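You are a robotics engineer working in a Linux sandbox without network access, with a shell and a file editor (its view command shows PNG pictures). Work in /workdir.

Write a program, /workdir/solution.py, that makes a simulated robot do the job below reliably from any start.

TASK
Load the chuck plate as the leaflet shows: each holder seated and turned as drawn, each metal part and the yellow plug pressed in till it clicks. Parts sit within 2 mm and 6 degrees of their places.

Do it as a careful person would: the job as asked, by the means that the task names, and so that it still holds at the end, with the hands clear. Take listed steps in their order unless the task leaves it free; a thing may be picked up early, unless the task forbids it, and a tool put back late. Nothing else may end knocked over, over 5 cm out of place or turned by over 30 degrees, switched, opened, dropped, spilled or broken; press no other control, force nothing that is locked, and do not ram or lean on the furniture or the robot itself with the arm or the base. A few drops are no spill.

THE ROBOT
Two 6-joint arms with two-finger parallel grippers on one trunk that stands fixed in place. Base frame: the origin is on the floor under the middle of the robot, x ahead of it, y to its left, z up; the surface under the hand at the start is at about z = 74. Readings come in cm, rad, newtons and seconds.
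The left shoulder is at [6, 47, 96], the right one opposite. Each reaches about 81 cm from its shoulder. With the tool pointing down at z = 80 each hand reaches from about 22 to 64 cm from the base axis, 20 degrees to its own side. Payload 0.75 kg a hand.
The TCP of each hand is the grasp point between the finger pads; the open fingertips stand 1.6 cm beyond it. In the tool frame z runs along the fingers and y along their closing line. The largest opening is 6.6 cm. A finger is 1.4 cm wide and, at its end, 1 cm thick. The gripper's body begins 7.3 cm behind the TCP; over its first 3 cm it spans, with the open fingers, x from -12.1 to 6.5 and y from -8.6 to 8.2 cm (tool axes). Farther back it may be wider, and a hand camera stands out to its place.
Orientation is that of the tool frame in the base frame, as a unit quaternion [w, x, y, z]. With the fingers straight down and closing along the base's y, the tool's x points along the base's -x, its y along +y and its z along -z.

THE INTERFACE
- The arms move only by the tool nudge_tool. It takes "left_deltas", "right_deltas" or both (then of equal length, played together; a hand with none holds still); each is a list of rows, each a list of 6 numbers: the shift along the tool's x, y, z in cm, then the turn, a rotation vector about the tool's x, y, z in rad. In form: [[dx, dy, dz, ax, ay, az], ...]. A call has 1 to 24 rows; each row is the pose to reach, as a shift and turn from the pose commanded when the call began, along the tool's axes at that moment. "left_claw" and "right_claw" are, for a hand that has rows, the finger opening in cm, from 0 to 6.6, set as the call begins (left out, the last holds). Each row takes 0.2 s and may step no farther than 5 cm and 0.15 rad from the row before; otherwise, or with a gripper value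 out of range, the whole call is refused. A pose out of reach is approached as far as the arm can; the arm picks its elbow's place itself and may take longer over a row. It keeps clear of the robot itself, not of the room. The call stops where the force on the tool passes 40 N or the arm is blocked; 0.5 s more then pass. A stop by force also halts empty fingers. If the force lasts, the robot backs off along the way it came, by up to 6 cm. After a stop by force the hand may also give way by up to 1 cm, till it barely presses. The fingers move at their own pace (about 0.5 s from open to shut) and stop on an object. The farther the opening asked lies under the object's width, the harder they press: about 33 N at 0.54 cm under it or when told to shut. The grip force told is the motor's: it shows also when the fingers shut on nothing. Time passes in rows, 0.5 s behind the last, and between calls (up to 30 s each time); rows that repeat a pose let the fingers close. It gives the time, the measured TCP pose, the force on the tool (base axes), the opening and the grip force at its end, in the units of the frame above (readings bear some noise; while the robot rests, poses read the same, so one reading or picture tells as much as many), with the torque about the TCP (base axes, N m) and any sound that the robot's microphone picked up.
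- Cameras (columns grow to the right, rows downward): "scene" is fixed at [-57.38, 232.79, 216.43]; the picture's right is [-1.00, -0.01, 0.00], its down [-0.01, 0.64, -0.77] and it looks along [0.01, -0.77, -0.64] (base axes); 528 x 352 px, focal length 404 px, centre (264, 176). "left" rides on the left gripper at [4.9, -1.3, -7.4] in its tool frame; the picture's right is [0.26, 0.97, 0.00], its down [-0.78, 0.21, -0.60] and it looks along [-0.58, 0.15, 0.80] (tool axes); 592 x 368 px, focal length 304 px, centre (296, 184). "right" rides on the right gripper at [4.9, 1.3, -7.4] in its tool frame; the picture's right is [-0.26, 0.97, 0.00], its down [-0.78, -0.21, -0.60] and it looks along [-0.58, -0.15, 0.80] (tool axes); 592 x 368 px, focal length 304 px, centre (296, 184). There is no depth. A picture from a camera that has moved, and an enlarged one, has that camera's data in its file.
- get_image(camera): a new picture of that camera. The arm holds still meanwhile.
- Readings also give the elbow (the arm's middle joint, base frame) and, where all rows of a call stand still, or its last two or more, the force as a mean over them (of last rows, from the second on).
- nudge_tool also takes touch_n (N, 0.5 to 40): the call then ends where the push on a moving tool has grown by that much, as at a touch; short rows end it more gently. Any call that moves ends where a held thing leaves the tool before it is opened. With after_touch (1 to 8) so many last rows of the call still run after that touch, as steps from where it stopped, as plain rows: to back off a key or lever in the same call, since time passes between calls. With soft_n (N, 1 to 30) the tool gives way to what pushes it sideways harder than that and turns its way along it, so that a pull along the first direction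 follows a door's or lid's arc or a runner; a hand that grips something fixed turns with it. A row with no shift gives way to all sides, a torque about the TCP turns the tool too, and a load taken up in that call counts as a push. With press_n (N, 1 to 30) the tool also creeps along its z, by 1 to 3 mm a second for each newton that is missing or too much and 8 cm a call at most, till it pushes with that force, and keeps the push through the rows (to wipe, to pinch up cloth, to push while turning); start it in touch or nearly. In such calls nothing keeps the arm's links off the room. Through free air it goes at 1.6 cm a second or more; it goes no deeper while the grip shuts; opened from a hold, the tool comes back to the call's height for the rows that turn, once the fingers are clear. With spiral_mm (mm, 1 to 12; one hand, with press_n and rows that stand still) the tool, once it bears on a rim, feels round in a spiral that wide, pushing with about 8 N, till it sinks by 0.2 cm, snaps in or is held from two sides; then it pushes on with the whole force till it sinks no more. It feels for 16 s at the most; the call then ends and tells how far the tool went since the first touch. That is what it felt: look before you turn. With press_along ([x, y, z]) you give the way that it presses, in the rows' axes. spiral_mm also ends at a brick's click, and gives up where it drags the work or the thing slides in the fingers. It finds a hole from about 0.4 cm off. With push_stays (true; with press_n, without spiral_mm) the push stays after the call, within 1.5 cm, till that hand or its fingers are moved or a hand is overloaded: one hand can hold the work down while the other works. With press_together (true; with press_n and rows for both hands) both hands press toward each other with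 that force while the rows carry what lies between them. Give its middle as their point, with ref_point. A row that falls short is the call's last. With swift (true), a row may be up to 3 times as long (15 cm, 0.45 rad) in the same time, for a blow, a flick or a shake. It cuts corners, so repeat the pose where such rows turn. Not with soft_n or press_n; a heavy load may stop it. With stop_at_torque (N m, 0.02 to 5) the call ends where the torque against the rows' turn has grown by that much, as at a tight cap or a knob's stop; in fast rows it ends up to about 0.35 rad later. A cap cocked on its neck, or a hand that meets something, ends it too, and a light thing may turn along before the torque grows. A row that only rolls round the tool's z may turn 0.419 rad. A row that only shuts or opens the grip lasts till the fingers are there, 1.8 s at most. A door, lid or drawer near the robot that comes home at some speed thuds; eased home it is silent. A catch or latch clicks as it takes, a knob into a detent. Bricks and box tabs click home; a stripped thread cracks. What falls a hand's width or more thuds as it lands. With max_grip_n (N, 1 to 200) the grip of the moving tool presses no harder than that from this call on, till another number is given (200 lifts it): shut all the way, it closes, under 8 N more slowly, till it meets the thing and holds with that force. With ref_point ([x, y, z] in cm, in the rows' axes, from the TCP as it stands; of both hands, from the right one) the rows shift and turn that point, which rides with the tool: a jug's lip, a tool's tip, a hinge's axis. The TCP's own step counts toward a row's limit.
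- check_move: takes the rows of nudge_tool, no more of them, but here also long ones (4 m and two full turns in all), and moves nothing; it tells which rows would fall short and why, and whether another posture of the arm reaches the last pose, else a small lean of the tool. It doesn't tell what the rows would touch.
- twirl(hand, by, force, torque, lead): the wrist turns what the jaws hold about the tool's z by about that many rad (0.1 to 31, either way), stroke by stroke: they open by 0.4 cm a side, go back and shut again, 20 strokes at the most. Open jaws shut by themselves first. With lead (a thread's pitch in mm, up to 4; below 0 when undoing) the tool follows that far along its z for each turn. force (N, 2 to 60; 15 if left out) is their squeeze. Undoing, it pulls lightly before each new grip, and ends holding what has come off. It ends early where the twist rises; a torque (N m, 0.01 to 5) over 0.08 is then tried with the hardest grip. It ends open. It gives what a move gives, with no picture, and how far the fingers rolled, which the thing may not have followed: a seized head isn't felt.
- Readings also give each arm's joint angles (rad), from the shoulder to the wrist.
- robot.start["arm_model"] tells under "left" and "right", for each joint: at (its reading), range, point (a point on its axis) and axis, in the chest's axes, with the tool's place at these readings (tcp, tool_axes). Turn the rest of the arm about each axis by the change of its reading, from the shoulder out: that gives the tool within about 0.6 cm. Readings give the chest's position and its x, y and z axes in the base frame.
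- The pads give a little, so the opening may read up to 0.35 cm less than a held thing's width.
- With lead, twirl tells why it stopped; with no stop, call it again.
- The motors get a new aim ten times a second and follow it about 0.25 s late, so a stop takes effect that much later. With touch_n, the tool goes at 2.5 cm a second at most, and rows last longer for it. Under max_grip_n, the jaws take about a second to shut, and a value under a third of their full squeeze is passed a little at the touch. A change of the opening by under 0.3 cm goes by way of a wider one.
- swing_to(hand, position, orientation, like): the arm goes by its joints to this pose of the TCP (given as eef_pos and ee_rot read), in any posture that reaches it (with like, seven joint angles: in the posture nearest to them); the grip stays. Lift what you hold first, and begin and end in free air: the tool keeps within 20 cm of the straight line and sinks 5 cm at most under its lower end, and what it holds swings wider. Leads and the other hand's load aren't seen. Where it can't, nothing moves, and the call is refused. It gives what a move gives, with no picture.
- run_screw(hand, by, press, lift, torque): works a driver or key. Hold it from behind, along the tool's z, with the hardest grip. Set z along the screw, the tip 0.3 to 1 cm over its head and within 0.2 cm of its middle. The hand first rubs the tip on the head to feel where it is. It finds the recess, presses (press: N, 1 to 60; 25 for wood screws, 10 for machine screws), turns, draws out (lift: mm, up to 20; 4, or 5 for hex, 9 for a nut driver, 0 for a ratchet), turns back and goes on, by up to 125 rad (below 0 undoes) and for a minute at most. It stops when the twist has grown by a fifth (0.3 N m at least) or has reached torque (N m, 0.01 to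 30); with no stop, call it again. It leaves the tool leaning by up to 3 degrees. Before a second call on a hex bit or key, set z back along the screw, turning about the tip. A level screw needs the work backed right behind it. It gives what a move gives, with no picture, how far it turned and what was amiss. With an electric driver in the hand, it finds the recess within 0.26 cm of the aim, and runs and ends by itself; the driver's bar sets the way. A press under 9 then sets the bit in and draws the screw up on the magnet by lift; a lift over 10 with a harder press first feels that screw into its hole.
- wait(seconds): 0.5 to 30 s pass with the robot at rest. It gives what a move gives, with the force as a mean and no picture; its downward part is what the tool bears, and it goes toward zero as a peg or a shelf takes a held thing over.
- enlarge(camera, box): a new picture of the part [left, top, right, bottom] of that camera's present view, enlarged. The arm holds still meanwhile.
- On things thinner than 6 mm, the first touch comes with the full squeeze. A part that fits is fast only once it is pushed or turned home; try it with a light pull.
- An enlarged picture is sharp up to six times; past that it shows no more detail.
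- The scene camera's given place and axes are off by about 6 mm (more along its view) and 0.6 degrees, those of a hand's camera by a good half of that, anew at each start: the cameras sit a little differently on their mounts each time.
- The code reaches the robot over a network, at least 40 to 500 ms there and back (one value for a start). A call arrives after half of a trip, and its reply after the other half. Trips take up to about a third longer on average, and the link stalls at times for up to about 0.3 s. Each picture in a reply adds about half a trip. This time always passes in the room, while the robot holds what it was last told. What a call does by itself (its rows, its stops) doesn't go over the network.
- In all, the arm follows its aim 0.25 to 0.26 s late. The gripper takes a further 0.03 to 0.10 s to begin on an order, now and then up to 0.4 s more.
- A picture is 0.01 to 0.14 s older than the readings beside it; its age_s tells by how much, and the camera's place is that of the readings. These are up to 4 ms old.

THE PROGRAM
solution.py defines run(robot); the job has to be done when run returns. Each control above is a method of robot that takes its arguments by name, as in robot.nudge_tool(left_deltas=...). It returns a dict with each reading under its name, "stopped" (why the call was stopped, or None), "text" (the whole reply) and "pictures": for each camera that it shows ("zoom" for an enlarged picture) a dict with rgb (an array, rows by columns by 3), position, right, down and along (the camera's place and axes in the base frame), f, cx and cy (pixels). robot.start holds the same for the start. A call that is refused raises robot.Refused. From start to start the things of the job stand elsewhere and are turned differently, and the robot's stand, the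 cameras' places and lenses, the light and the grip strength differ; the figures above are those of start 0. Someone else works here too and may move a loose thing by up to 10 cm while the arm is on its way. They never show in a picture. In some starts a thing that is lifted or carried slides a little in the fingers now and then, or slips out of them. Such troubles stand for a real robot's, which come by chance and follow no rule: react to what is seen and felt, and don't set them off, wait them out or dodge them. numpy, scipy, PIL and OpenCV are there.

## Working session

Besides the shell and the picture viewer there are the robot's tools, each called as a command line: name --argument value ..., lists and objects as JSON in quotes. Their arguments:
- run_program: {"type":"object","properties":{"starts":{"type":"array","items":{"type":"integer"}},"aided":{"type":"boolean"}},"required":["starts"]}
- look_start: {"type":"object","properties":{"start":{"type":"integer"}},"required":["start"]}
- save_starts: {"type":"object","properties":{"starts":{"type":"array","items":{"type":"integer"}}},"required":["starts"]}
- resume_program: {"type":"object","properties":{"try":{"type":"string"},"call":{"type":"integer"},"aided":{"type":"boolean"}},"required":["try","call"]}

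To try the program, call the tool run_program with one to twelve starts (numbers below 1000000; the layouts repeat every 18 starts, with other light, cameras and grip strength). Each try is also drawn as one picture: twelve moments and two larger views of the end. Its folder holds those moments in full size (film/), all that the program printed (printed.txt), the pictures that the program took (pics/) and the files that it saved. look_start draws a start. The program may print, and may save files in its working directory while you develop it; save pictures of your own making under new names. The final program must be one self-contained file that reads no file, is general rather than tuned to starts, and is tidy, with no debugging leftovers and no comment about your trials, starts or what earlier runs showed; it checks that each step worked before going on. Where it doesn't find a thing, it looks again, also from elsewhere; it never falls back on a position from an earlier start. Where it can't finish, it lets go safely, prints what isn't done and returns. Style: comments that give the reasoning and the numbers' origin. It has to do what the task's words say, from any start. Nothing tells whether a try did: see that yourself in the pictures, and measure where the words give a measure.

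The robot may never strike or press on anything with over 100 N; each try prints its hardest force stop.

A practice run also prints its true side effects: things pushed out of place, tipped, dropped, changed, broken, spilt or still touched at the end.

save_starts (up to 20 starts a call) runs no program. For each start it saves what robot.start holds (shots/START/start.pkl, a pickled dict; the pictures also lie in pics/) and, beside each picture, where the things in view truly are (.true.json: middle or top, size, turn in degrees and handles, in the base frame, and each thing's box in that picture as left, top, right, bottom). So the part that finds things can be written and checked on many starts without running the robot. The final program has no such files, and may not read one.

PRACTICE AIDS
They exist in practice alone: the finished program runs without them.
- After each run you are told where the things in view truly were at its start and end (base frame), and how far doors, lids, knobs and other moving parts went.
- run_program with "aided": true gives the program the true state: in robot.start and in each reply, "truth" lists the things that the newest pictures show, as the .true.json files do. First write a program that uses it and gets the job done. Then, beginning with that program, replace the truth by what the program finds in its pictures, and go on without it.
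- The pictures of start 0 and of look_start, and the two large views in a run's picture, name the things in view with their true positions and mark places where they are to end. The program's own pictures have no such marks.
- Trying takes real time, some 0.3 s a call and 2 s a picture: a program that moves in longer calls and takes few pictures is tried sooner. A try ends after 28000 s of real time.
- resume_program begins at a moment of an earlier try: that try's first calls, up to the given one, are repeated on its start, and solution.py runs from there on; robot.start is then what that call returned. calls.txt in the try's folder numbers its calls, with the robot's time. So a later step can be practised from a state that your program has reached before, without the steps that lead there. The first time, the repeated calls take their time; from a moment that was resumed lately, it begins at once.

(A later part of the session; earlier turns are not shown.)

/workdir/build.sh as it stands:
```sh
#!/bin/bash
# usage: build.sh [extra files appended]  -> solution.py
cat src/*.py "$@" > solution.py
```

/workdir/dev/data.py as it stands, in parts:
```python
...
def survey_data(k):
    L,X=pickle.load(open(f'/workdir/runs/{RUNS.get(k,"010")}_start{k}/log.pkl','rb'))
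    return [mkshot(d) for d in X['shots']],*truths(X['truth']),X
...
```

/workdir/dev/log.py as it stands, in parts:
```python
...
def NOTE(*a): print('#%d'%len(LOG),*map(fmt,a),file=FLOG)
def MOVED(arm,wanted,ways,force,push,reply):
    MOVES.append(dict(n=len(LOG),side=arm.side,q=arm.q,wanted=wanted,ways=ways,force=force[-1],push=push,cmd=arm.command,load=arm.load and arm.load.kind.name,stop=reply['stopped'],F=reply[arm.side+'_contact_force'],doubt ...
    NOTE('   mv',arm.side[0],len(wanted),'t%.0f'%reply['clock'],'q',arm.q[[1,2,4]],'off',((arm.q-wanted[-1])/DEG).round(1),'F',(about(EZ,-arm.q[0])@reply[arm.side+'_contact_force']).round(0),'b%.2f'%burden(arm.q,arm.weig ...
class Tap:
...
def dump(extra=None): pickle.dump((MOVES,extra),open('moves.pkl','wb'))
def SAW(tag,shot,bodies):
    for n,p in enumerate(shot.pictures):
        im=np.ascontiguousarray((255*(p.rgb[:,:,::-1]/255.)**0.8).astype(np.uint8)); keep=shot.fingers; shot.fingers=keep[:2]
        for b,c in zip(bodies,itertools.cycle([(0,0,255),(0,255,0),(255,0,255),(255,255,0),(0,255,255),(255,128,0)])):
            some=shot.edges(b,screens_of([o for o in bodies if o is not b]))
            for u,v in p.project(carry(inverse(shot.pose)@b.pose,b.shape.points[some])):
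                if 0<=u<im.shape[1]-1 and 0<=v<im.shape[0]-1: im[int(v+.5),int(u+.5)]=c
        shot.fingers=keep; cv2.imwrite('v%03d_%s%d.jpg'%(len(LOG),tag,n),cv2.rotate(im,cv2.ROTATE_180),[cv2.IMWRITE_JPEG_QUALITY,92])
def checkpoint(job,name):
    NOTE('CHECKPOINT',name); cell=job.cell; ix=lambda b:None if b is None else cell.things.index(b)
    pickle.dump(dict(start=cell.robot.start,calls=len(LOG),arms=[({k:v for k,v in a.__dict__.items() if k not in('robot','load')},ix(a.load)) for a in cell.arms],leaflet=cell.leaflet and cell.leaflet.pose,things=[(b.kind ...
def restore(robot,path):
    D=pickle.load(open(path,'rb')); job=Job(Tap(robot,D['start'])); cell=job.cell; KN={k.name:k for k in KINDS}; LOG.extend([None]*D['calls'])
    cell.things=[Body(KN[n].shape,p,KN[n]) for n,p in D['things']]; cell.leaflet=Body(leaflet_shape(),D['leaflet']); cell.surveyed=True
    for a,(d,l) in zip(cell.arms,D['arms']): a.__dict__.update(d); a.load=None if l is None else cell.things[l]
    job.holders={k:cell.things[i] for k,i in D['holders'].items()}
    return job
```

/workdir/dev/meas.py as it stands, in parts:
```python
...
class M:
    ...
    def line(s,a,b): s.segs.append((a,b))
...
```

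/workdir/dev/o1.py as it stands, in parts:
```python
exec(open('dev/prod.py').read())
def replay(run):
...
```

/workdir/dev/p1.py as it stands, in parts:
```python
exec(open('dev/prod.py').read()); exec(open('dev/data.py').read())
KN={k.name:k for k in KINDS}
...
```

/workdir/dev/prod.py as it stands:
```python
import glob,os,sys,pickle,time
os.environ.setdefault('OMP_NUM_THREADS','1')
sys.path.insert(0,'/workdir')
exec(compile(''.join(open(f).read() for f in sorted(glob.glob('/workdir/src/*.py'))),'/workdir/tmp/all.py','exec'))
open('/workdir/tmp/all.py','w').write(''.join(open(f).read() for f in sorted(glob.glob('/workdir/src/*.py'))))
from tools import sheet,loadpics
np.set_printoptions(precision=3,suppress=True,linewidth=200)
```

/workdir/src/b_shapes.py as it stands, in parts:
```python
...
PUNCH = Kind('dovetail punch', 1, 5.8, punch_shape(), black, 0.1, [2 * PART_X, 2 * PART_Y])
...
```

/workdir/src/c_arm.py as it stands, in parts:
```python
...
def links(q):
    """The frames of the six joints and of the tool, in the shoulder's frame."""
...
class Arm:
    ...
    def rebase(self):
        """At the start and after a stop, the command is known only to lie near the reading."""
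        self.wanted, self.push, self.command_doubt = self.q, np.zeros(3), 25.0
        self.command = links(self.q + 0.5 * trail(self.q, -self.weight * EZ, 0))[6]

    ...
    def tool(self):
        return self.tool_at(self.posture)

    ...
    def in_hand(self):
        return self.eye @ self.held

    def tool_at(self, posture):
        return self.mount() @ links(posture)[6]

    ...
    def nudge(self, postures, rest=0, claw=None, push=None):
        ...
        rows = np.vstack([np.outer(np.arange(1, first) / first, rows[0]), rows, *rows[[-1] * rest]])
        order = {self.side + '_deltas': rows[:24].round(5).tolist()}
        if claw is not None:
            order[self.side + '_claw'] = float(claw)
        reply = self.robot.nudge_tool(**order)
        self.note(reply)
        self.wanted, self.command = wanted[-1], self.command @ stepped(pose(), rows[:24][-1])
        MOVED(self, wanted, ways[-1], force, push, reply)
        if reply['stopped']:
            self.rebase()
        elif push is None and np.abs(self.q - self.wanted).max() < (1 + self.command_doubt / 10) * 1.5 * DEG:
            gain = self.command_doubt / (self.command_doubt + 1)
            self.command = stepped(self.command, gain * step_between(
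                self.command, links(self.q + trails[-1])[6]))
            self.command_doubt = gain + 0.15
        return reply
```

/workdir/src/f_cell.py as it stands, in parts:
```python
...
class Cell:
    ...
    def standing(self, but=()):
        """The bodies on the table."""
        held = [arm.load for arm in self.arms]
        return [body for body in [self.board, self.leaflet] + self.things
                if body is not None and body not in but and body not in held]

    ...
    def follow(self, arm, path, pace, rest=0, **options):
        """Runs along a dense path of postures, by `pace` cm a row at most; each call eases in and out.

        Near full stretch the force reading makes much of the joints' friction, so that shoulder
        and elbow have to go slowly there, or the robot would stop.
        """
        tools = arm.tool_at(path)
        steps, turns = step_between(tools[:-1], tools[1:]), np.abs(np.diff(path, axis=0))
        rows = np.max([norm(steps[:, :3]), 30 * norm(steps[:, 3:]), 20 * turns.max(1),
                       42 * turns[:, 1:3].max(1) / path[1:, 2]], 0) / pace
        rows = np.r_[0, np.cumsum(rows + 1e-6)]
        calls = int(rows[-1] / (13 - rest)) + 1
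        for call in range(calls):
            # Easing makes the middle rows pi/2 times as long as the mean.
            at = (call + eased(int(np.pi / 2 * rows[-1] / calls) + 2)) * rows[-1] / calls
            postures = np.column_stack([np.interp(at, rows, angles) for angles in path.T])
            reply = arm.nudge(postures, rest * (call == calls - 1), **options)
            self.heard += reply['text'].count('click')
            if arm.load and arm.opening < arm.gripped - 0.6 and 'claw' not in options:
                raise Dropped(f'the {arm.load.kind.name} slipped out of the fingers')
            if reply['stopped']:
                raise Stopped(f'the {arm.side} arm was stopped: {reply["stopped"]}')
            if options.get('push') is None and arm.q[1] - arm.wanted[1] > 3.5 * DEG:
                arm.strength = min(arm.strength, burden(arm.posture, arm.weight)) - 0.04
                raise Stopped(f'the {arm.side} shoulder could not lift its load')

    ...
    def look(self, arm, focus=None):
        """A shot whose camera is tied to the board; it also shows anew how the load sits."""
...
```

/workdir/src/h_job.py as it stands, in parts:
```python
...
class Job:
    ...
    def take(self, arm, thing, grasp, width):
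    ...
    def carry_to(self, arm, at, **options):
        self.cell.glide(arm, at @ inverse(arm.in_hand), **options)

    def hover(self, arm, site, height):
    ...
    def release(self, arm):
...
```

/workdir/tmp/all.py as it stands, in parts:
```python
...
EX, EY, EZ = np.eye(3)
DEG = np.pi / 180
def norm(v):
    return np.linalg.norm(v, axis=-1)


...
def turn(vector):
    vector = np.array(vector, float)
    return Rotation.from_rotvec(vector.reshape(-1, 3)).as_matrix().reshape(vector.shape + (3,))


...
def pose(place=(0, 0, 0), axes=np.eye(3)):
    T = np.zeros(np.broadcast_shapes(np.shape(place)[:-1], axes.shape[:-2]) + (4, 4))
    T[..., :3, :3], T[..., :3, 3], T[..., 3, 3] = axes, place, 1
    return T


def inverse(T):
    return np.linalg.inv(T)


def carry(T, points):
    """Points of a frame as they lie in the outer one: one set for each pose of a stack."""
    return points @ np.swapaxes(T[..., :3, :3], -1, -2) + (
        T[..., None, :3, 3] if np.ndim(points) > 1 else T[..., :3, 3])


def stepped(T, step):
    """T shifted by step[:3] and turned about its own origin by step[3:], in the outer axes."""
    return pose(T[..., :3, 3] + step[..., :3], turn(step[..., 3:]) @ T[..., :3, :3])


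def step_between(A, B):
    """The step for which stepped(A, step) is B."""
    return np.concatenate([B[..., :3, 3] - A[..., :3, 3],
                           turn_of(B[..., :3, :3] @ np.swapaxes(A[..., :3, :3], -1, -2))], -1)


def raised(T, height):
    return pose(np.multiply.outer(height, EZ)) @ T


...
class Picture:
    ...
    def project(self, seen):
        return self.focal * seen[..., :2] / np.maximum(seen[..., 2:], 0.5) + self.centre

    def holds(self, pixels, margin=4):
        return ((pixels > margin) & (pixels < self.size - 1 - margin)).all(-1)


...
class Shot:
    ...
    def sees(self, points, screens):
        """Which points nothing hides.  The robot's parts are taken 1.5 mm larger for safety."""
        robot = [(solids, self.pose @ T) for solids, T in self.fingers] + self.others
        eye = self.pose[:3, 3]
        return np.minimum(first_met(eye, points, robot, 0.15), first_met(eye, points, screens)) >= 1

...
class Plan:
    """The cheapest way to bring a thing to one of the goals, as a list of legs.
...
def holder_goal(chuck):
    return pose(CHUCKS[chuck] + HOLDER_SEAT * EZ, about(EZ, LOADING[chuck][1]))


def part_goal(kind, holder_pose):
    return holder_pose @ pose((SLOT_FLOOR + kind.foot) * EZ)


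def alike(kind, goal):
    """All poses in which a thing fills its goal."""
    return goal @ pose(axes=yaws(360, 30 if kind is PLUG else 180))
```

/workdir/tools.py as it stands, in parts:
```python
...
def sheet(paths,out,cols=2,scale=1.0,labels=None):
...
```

```bash
cd /workdir; sed -n '/CHECKPOINT survey/,$p' runs/020_start1/trace.txt | grep -v " reg \| refit " | cut -c1-220
```

```text
#38 CHECKPOINT survey
#38 PICK 2 left
#38 route right 0.00 1 burden [0.74 0.22]
#39    mv r 18 t152 q [0.38 1.28 1.02] off [0.10 -0.10 0.00|-5.7 -5.7 0.0] F [16. -0.  0.] b0.60 w 6.61 
#40    mv r 18 t157 q [0.03 1.55 1.3 ] off [0.10 0.10 -0.10|11.5 5.7 -11.5] F [12.  0.  2.] b0.43 w 6.61 
#41    mv r 18 t161 q [-0.35  1.85  1.59] off [-0.10 -0.10 0.30|0.0 0.0 -11.5] F [8. 1. 3.] b0.22 w 6.61 
#41 route left 0.00 1 burden [0.22 0.69]
#42    mv l 17 t165 q [0.68 1.16 1.1 ] off [-0.10 0.20 -0.40|11.5 34.4 -11.5] F [-15.  -0.   0.] b0.69 w 6.61 
#43 tool err [0.07 0.00 -5.93|-0.0 0.5 0.6]
#44    mv l 8 t167 q [0.74 1.17 1.02] off [-0.00 0.10 -0.10|-0.0 11.5 -5.7] F [-3. -0.  3.] b0.71 w 6.61 
#45 tool err [0.06 -0.01 -2.46|0.0 0.1 -0.2]
#46    mv l 6 t169 q [0.79 1.16 0.98] off [0.00 -0.10 0.10|-11.5 -11.5 22.9] F [-12.  -0.   3.] b0.72 w 6.61 
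#46 tool err [-0.04 -0.05 -0.04|0.2 -0.2 0.3]
#47    mv l 1 t171 q [0.8  1.16 0.98] off [0.00 0.10 -0.10|5.7 -11.5 -11.5] F [-8.  1.  3.] b0.72 w 4.97 [0. 0. 0.]
#48    mv l 13 t174 q [0.72 1.1  1.11] off [-0.00 -0.20 0.70|-0.0 -28.6 11.5] F [  2.  -0. -12.] b0.87 w 4.97 
#49 in hand 4.97 [0.12 -0.08 -0.03|0.1 0.6 -0.2]
#49 route left 0.00 2 burden [0.87 0.72]
#50    mv l 5 t176 q [0.6  1.1  1.23] off [-0.00 0.40 -0.10|0.0 -5.7 11.5] F [ 9. -1. -9.] b0.84 w 4.97 
#51    mv l 18 t180 q [0.44 1.48 1.1 ] off [0.10 0.50 -0.90|-0.0 17.2 22.9] F [19.  0. -5.] b0.73 w 4.97 
#53    mv l 6 t182 q [0.45 1.52 1.04] off [-0.00 0.10 -0.50|0.0 22.9 -22.9] F [2. 0. 2.] b0.73 w 4.97 
#54 hover err [0.02 -0.05 0.17|-0.1 0.0 0.5]
#55    mv l 18 t186 q [0.53 1.59 0.9 ] off [0.00 -0.20 0.10|-0.0 0.0 -5.7] F [-1.  1.  3.] b0.74 w 4.97 [-0. -0. -2.]
#56    mv l 2 t188 q [0.53 1.59 0.89] off [-0.10 -0.10 0.30|17.2 -17.2 -22.9] F [ 6. -0.  6.] b0.74 w 4.97 [-0. -0. -8.]
#56 seated [0.02 0.02 -0.03|-0.1 -0.3 0.1]
#57    mv l 2 t189 q [0.53 1.59 0.89] off [-0.00 -0.00 0.00|0.0 0.0 -0.0] F [ 9. -0. -3.] b0.60 w 4.97 [0. 0. 0.]
#58    mv l 1 t190 q [0.53 1.59 0.89] off [-0.00 -0.00 0.00|0.0 0.0 -0.0] F [ 3. -1. -3.] b0.60 w 6.58 [0. 0. 0.]
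#59    mv l 13 t193 q [0.42 1.56 1.04] off [0.20 -0.10 0.10|-17.2 5.7 28.6] F [ 2.  1. -7.] b0.58 w 6.58 
#60 RESTS [0.03 0.03 -0.06|0.1 -0.4 0.5]
#60 PICK 1 left
#60 route right 0.00 1 burden [0.22 0.22]
#60 route left 0.00 2 burden [0.57 0.76]
#61    mv l 20 t199 q [0.78 0.81 1.42] off [-0.10 -0.70 1.30|0.0 -45.8 17.2] F [-21.  -1.  -3.] b0.73 w 6.58 
#62    mv l 4 t200 q [0.9 0.8 1.3] off [-0.00 -0.40 0.70|0.0 -28.6 -5.7] F [-20.  -0.  -0.] b0.76 w 6.58 
#63 tool err [-0.03 0.33 -5.83|0.9 -0.3 0.1]
#64    mv l 10 t203 q [0.97 0.76 1.27] off [0.10 -0.60 0.90|-0.0 -28.6 5.7] F [-21.   0.   1.] b0.77 w 6.58 
#65 tool err [-0.13 0.02 -2.77|0.4 0.7 -0.4]
#66    mv l 9 t206 q [1.04 0.7  1.26] off [-0.00 0.20 -0.90|0.0 5.7 -22.9] F [4. 1. 2.] b0.79 w 6.58 
#66 tool err [0.23 -0.28 -0.27|0.6 0.2 -0.2]
#67    mv l 1 t207 q [1.03 0.72 1.25] off [-0.10 -0.10 -0.30|0.0 -11.5 5.7] F [13.  0.  0.] b0.79 w 4.98 [0. 0. 0.]
#68    mv l 15 t210 q [1.03 0.61 1.37] off [0.00 -0.30 0.20|-5.7 -5.7 11.5] F [-14.   0.  -7.] b0.96 w 4.98 
#69    mv l 15 t214 q [1.04 0.51 1.47] off [-0.00 0.50 -0.70|11.5 17.2 0.0] F [-27.  -0.  -5.] b0.97 w 4.98 
#70 in hand 4.98 [-0.28 -0.12 0.22|2.0 -0.8 0.8]
#70 route left 0.00 6 burden [0.96 0.69]
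#71    mv l 7 t217 q [1.06 0.43 1.5 ] off [0.10 1.10 -3.70|-11.5 97.4 0.0] F [ 9.  0. -2.] b0.97 w 4.98 
#72    mv l 3 t218 q [1.06 0.48 1.59] off [-0.10 0.80 -1.10|0.0 45.8 -0.0] F [20. -1. -7.] b0.96 w 4.98 
#73    mv l 13 t222 q [0.68 0.87 1.56] off [0.10 0.10 0.40|5.7 -40.1 -5.7] F [28. -0. -1.] b0.85 w 4.98 
#74    mv l 13 t225 q [0.06 1.47 1.59] off [-0.10 0.40 -0.70|-5.7 45.8 11.5] F [14. -1.  2.] b0.54 w 4.98 
#75    mv l 17 t229 q [0.05 1.48 1.67] off [0.20 -0.10 0.10|-0.0 5.7 0.0] F [13.  1. -2.] b0.52 w 4.98 
#76    mv l 17 t233 q [0.05 1.48 1.76] off [0.10 0.10 -0.30|0.0 17.2 22.9] F [-5. -0. -7.] b0.51 w 4.98 
#77    mv l 17 t237 q [0.05 1.48 1.86] off [-0.00 -0.10 -0.10|5.7 22.9 5.7] F [10. -0. -2.] b0.50 w 4.98 
#78    mv l 12 t240 q [0.45 1.49 1.44] off [-0.10 -0.10 0.30|-11.5 -17.2 -22.9] F [1. 0. 1.] b0.69 w 4.98 
#80    mv l 5 t242 q [0.48 1.51 1.41] off [-0.00 -0.00 -0.00|-0.0 11.5 0.0] F [-1.  0.  1.] b0.70 w 4.98 
#81 hover err [-0.01 0.04 0.06|0.1 0.3 0.1]
#82    mv l 18 t246 q [0.56 1.56 1.28] off [-0.20 0.00 -0.20|-0.0 11.5 5.7] F [-0. -2.  4.] b0.71 w 4.98 [-0. -0. -2.]
#83    mv l 2 t247 q [0.56 1.57 1.27] off [-0.10 -0.10 -0.00|-11.5 -0.0 -0.0] F [ 8. -2.  6.] b0.71 w 4.98 [-0. -0. -8.]
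#83 seated [-0.11 -0.11 0.02|-0.2 0.1 0.0]
#84    mv l 2 t248 q [0.56 1.57 1.27] off [0.10 -0.00 -0.00|-5.7 -0.0 0.0] F [-0.  1. -2.] b0.59 w 4.98 [0. 0. 0.]
#85    mv l 1 t250 q [0.56 1.57 1.27] off [-0.00 0.00 -0.00|0.0 0.0 0.0] F [ 0. -1. -2.] b0.59 w 6.58 [0. 0. 0.]
#86    mv l 13 t253 q [0.51 1.43 1.45] off [0.00 -0.30 0.20|0.0 -11.5 22.9] F [ 1. -0. -7.] b0.60 w 6.58 
#87 RESTS [0.01 -0.08 0.05|-0.0 -0.1 0.4]
#87 PICK 4 left
#87 route right 0.00 1 burden [0.22 0.22]
#87 route left 0.00 3 burden [0.59 0.73]
#88    mv l 4 t255 q [0.39 1.42 1.57] off [-0.10 -0.00 -0.20|-0.0 -0.0 -0.0] F [ 9. -0. -3.] b0.56 w 6.58 
#89    mv l 17 t259 q [0.64 1.14 0.81] off [0.00 0.10 -0.20|0.0 -0.0 -11.5] F [-14.  -0.  -0.] b0.70 w 6.58 
#90    mv l 4 t260 q [0.76 1.14 0.69] off [-0.20 0.10 -0.20|11.5 5.7 -22.9] F [3. 1. 5.] b0.73 w 6.58 
#91 tool err [-0.04 -0.08 -6.00|0.0 0.1 -0.2]
#92    mv l 10 t263 q [0.87 1.04 0.68] off [0.10 0.10 -0.20|-11.5 11.5 -0.0] F [-18.  -0.   1.] b0.76 w 6.58 
#93 tool err [-0.03 0.07 -2.47|0.1 -0.5 -0.3]
#94    mv l 10 t266 q [0.95 0.94 0.7 ] off [-0.00 -0.20 0.40|-5.7 -17.2 0.0] F [-21.  -1.   2.] b0.78 w 6.58 
#94 tool err [0.03 -0.05 -0.05|0.1 -0.1 -0.1]
#95    mv l 1 t267 q [0.96 0.93 0.7 ] off [-0.20 -0.10 0.10|34.4 -0.0 -28.6] F [-9.  1.  4.] b0.78 w 4.99 [0. 0. 0.]
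#96    mv l 13 t270 q [0.96 0.81 0.88] off [0.00 -0.10 -0.30|0.0 -0.0 0.0] F [-14.  -0.  -6.] b0.99 w 4.99 
#97    mv l 13 t274 q [0.97 0.7  1.01] off [0.10 0.60 -0.60|-11.5 -0.0 28.6] F [-16.  -0.  -4.] b0.99 w 4.99 
#98 in hand 4.99 [-0.03 -0.02 0.01|0.1 0.1 0.2]
#98 route left 0.00 6 burden [0.99 0.92]
#99    mv l 7 t276 q [0.96 0.54 1.01] off [-0.10 -0.40 -0.20|17.2 -0.0 -11.5] F [16. -2. -1.] b1.01 w 4.99 
#100    mv l 3 t278 q [0.97 0.57 1.  ] off [0.00 0.00 1.10|22.9 -22.9 -17.2] F [-6.  0. -2.] b1.01 w 4.99 
#101    mv l 10 t280 q [0.96 0.55 1.56] off [0.00 -0.10 0.10|-0.0 -22.9 11.5] F [24.  0. -5.] b0.94 w 4.99 
#102    mv l 15 t284 q [0.62 1.   1.59] off [0.00 0.50 -0.80|11.5 45.8 -11.5] F [24. -0. -2.] b0.81 w 4.99 
#103    mv l 20 t288 q [0.61 1.01 1.08] off [-0.00 0.30 0.30|5.7 -5.7 -5.7] F [10.  0. -6.] b0.87 w 4.99 
#104    mv l 6 t290 q [0.75 1.   0.93] off [0.00 -0.40 -0.20|-11.5 5.7 11.5] F [-11.  -0.  -2.] b0.92 w 4.99 
#106    mv l 7 t292 q [0.78 1.05 0.87] off [-0.00 0.00 0.10|-11.5 -17.2 11.5] F [ 4. -1.  1.] b0.92 w 4.99 
#107 hover err [-0.09 -0.10 -0.01|-0.4 0.1 -0.0]
#108    mv l 18 t297 q [0.84 1.1  0.76] off [-0.00 -0.20 0.30|-0.0 -11.5 -0.0] F [6. 0. 4.] b0.93 w 4.99 [-0. -0. -2.]
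#109    mv l 2 t298 q [0.84 1.1  0.76] off [0.00 -0.20 0.30|-22.9 -5.7 5.7] F [12.  1.  6.] b0.93 w 4.99 [-0. -0. -8.]
#109 seated [-0.06 0.01 0.06|-0.2 0.2 0.1]
#110    mv l 2 t299 q [0.84 1.11 0.76] off [-0.00 -0.10 0.20|-5.7 -11.5 11.5] F [ 5. -0. -5.] b0.75 w 4.99 [0. 0. 0.]
#111    mv l 1 t301 q [0.84 1.1  0.76] off [-0.00 -0.10 0.10|11.5 0.0 -28.6] F [-11.   1.   1.] b0.75 w 6.60 [0. 0. 0.]
#112    mv l 13 t304 q [0.68 1.22 0.82] off [0.00 0.10 -0.10|-5.7 17.2 22.9] F [18. -1. -3.] b0.70 w 6.60 
#113 RESTS [-0.07 0.01 -0.01|-0.4 0.5 -0.1]
#113 CHECKPOINT holders
```

```bash
cd /workdir; python3 - <<'E'
s=open('src/c_arm.py').read()
a=s.index("        if reply['stopped']:\n            self.rebase()"); b=s.index("        return reply",a)
s=s[:a]+'''        surprise = step_between(self.command, links(self.q + trails[-1])[6])
        if reply['stopped']:
            self.rebase()
        elif push is None and norm(surprise[:3]) < 1.5 + self.command_doubt / 10:
            gain = self.command_doubt / (self.command_doubt + 1)
            self.command, self.command_doubt = stepped(self.command, gain * surprise), gain + 0.15
'''+s[b:]
open('src/c_arm.py','w').write(s)
s=open('src/f_cell.py').read()
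s=s.replace("arm.q[1] - arm.wanted[1] > 3.5 * DEG:","(arm.tool_at(arm.aim) - arm.tool)[2, 3] > 3:")
open('src/f_cell.py','w').write(s)
s=open('dev/log.py').read()
s=s.replace("((arm.q-wanted[-1])/DEG).round(1)","step_between(arm.tool_at(arm.aim),arm.tool)")
open('dev/log.py','w').write(s)
E
cat > dev/y2.py <<'E'
def placed(site,kind,shift,tilt=(0,0,0)): return site@pose(np.array(shift)-kind.foot*EZ,turn(np.array(tilt)*DEG))@pose(kind.foot*EZ)
def where(arm,site):
    k=arm.load.kind; return step_between(pose(),pose(k.foot*EZ)@inverse(site)@arm.tool@arm.in_hand@pose(-k.foot*EZ))
def run(robot):
    job=restore(robot,'/workdir/runs/020_start1/cp_holders.pkl'); cell=job.cell
    try:
        th=[b for b in cell.things if b.kind is PUNCH][0]; H=job.holders[4]; H.pose=holder_goal(4); goal=part_goal(PUNCH,H.pose)
        [(arm,g,site)]=Plan(cell,th,alike(PUNCH,goal),direct=True).legs; G=PUNCH.grasps[g]; NOTE('grasp',arm.side,PUNCH.widths[g],(site@G)[:3,:3])
        job.take(arm,th,G,PUNCH.widths[g]); job.hover(arm,site,3.2); checkpoint(job,'part')
        P=lambda *a:placed(site,PUNCH,*a)
        for x in (.3,-.3,.2,-.2,.12,-.12,0):
            job.carry_to(arm,P((x,0,2.9))); cell.look(arm); job.carry_to(arm,P((x,0,2.38)),push=-2*EZ,pace=.3); a=where(arm,site)
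            job.carry_to(arm,P((x,0,2.2)),push=-6*EZ,pace=.05); s=cell.look(arm); NOTE('TRY',x,a,where(arm,site)); SAW('try',s,[th]+cell.standing())
            if x: job.carry_to(arm,raised(arm.tool@arm.in_hand,3.0-where(arm,site)[2]))
        for f in (3,6,9,12,15,18,21,24,27,30):
            z=where(arm,site)[2]; job.carry_to(arm,P((0,0,max(z-.3,0))),push=-f*EZ,pace=.1); a=where(arm,site); s=cell.look(arm); NOTE('PRESS',f,a,where(arm,site))
            if cell.heard: break
        SAW('in',s,[th]+cell.standing()); job.release(arm); NOTE('RESTS',step_between(site,th.pose))
    finally: dump()
E
./build.sh dev/log.py dev/y2.py
```

```text
(no output)
```

resume_program --try "020_start1" --call 113

```text
start 1: the program crashed; ended at 332 s after 12 calls; force stops 0; side effects: load punch is still touched; picture: runs/021_start1/film.png
truly, at the start (base frame, cm): sprung holder middle [57.8, 14.2, 79.0], turned -4.0 degrees; sprung holder middle [58.9, 5.7, 79.0], turned 56.0 degrees; sprung holder middle [60.6, 28.7, 79.0], turned -107.0 degrees; slit block middle [61.2, -21.1, 79.1], turned 143.0 degrees; brass comb middle [52.2, -21.5, 78.3], turned -108.0 degrees; dovetail punch middle [47.0, -5.7, 78.8], turned 74.0 degrees; blanking plug middle [33.8, -31.4, 76.0], turned -38.0 degrees; chuck plate middle [35.7, 5.0, 77.9], turned -90.0 degrees; chuck kit board middle [42.0, 3.0, 76.9], turned -90.0 degrees
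truly, at the end (base frame, cm): sprung holder middle [36.5, 18.5, 80.8], turned -180.0 degrees; sprung holder middle [36.5, -8.5, 80.8], turned 0.0 degrees; sprung holder middle [36.5, 9.5, 80.8], turned -90.0 degrees; slit block middle [61.2, -21.1, 79.1], turned 143.0 degrees; brass comb middle [52.2, -21.5, 78.3], turned -108.0 degrees; dovetail punch middle [46.9, -5.8, 84.2], turned 74.0 degrees; blanking plug middle [33.8, -31.4, 76.0], turned -38.0 degrees; chuck kit board middle [42.0, 3.0, 76.9], turned -90.0 degrees; chuck plate middle [35.7, 5.0, 77.9], turned -90.0 degrees; chuck plate leaflet middle [78.4, -3.8, 87.3], turned -94.0 degrees; red parts case middle [48.0, -45.5, 74.8], turned 7.0 degrees; blue parts case middle [34.0, -46.0, 74.8], turned -8.0 degrees
truly, parts that move: brown mailer left inner wall turns from 90 (shut) to 0 (open) degrees: 0 at the start, 0 to 0 on the way, 0 at the end; brown mailer left wall top turns from 90 (shut) to 0 (open) degrees: 0 at the start, 0 to 0 on the way, 0 at the end; brown mailer left outer wall turns from 90 (shut) to 0 (open) degrees: -0 at the start, -0 to -0 on the way, -0 at the end; brown mailer left front ear turns from 90 (shut) to 0 (open) degrees: -0 at the start, -0 to -0 on the way, -0 at the end; brown mailer left back ear turns from 90 (shut) to 0 (open) degrees: 0 at the start, 0 to 0 on the way, 0 at the end; brown mailer left lid wing turns from 90 (shut) to 0 (open) degrees: 0 at the start, 0 to 0 on the way, 0 at the end; brown mailer back wall turns from 90 (shut) to 0 (open) degrees: -0 at the start, -0 to -0 on the way, -0 at the end
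Traceback (most recent call last):
  File "solution.py", line 1748, in run
    job.take(arm,th,G,PUNCH.widths[g]); job.hover(arm,site,3.2); checkpoint(job,'part')
                                        ~~~~~~~~~^^^^^^^^^^^^^^
  File "solution.py", line 1673, in hover
    cell.travel(arm, arm.posture_for(raised(site, height + 2) @ inverse(arm.in_hand)))
    ~~~~~~~~~~~^^^^^^^^^^^^^^^^^^^^^^^^^^^^^^^^^^^^^^^^^^^^^^^^^^^^^^^^^^^^^^^^^^^^^^^
  File "solution.py", line 1270, in travel
    for leg in self.route(arm, goal):
               ~~~~~~~~~~^^^^^^^^^^^
  File "solution.py", line 1264, in route
    raise Stuck(f'no clear way for the {arm.side} arm')
<run_path>.Stuck: no clear way for the right arm
```

```bash
cd /workdir; cat runs/021_start1/trace.txt | grep -v " reg \| refit \| route " | cut -c1-200
```

```text
#113 grasp right 2.55 [[-0. -1.  0.]
 [-1.  0.  0.]
 [-0.  0. -1.]]
#114    mv l 14 t306 q [0.2  1.51 1.17] off [-0.10 0.09 0.09|0.2 -0.0 -0.2] F [14. -0.  0.] b0.51 w 6.60 
#115    mv l 14 t310 q [-0.35  1.84  1.58] off [0.00 -0.02 0.13|-0.0 -0.1 0.2] F [ 9. -0.  3.] b0.22 w 6.60 
#116    mv r 18 t314 q [0.31 1.27 1.53] off [0.22 0.05 -0.01|0.1 -0.2 -0.3] F [-2. -1.  1.] b0.55 w 4.79 
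#117    mv r 18 t318 q [0.95 0.7  1.46] off [0.06 0.27 0.11|0.4 -0.4 0.2] F [6. 0. 2.] b0.77 w 4.79 
#118 tool err [-0.09 -0.24 -6.10|0.1 0.4 -0.2]
#119    mv r 9 t321 q [0.97 0.78 1.37] off [-0.24 -0.07 0.10|-0.0 0.2 -0.0] F [2. 0. 3.] b0.77 w 4.79 
#120 tool err [-0.24 0.10 -2.60|0.1 -0.0 0.3]
#121    mv r 7 t323 q [1.01 0.78 1.32] off [0.00 0.07 0.08|0.1 -0.2 -0.2] F [-5.  0.  3.] b0.77 w 4.79 
#121 tool err [-0.02 -0.06 -0.08|0.1 0.2 0.2]
#122    mv r 1 t325 q [1.01 0.79 1.32] off [0.02 0.02 0.07|0.1 -0.2 -0.1] F [ 9. -0.  6.] b0.77 w 2.56 [0. 0. 0.]
#123    mv r 14 t328 q [1.01 0.67 1.46] off [0.12 0.11 0.54|0.3 -0.4 0.1] F [-9. -0. -7.] b1.07 w 2.54 
#124    mv r 14 t332 q [1.01 0.6  1.55] off [-0.07 -0.09 -0.57|-0.2 0.2 0.0] F [ 3.  0. -4.] b1.07 w 2.54 
#125 in hand 2.54 [0.01 0.02 0.03|0.1 -0.3 -0.0]
```

```bash
cd /workdir; cat > dev/v3.py <<'E'
exec(open('dev/prod.py').read()); exec(open('dev/data.py').read())
ims=[]
for k in map(int,sys.argv[1:]):
    shots,T,P,X=survey_data(k); res=5; xs=np.arange(50,-40,-1/res); ys=np.arange(60,-75,-1/res)
    pts=np.stack(np.broadcast_arrays(xs[:,None],ys[None],-1.0),-1).reshape(-1,3); best=np.zeros(len(pts)); im=np.zeros((len(pts),3),np.uint8)
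    for s in shots:
        p=s.pictures[0]; seen=carry(inverse(s.pose),pts); px=p.project(seen); ok=p.holds(px)&(seen[:,2]>2); w=ok*(s.pose[2,3]+1)/norm(seen)**2
        i=np.nonzero(w>best)[0]; i=i[s.sees(pts[i],[])]; c,r=px[i].round().astype(int).T; im[i]=p.rgb[r,c,::-1]; best[i]=w[i]
    im=im.reshape(len(xs),len(ys),3).copy()
    for x in range(-40,50,10): cv2.putText(im,'%d'%(x+P[0]),(0,int((50-x)*res)),0,.4,(0,255,255)); cv2.line(im,(20,(50-x)*res),(40,(50-x)*res),(0,255,255))
    for y in range(-70,60,10): cv2.putText(im,'%d'%(y+P[1]),(int((60-y)*res),12),0,.4,(0,255,255))
    ims.append(im)
sheet(ims,'tmp/s.png',2,1,sys.argv[1:])
E
python3 dev/v3.py 4 16 7 12
```

```text
(no output)
```

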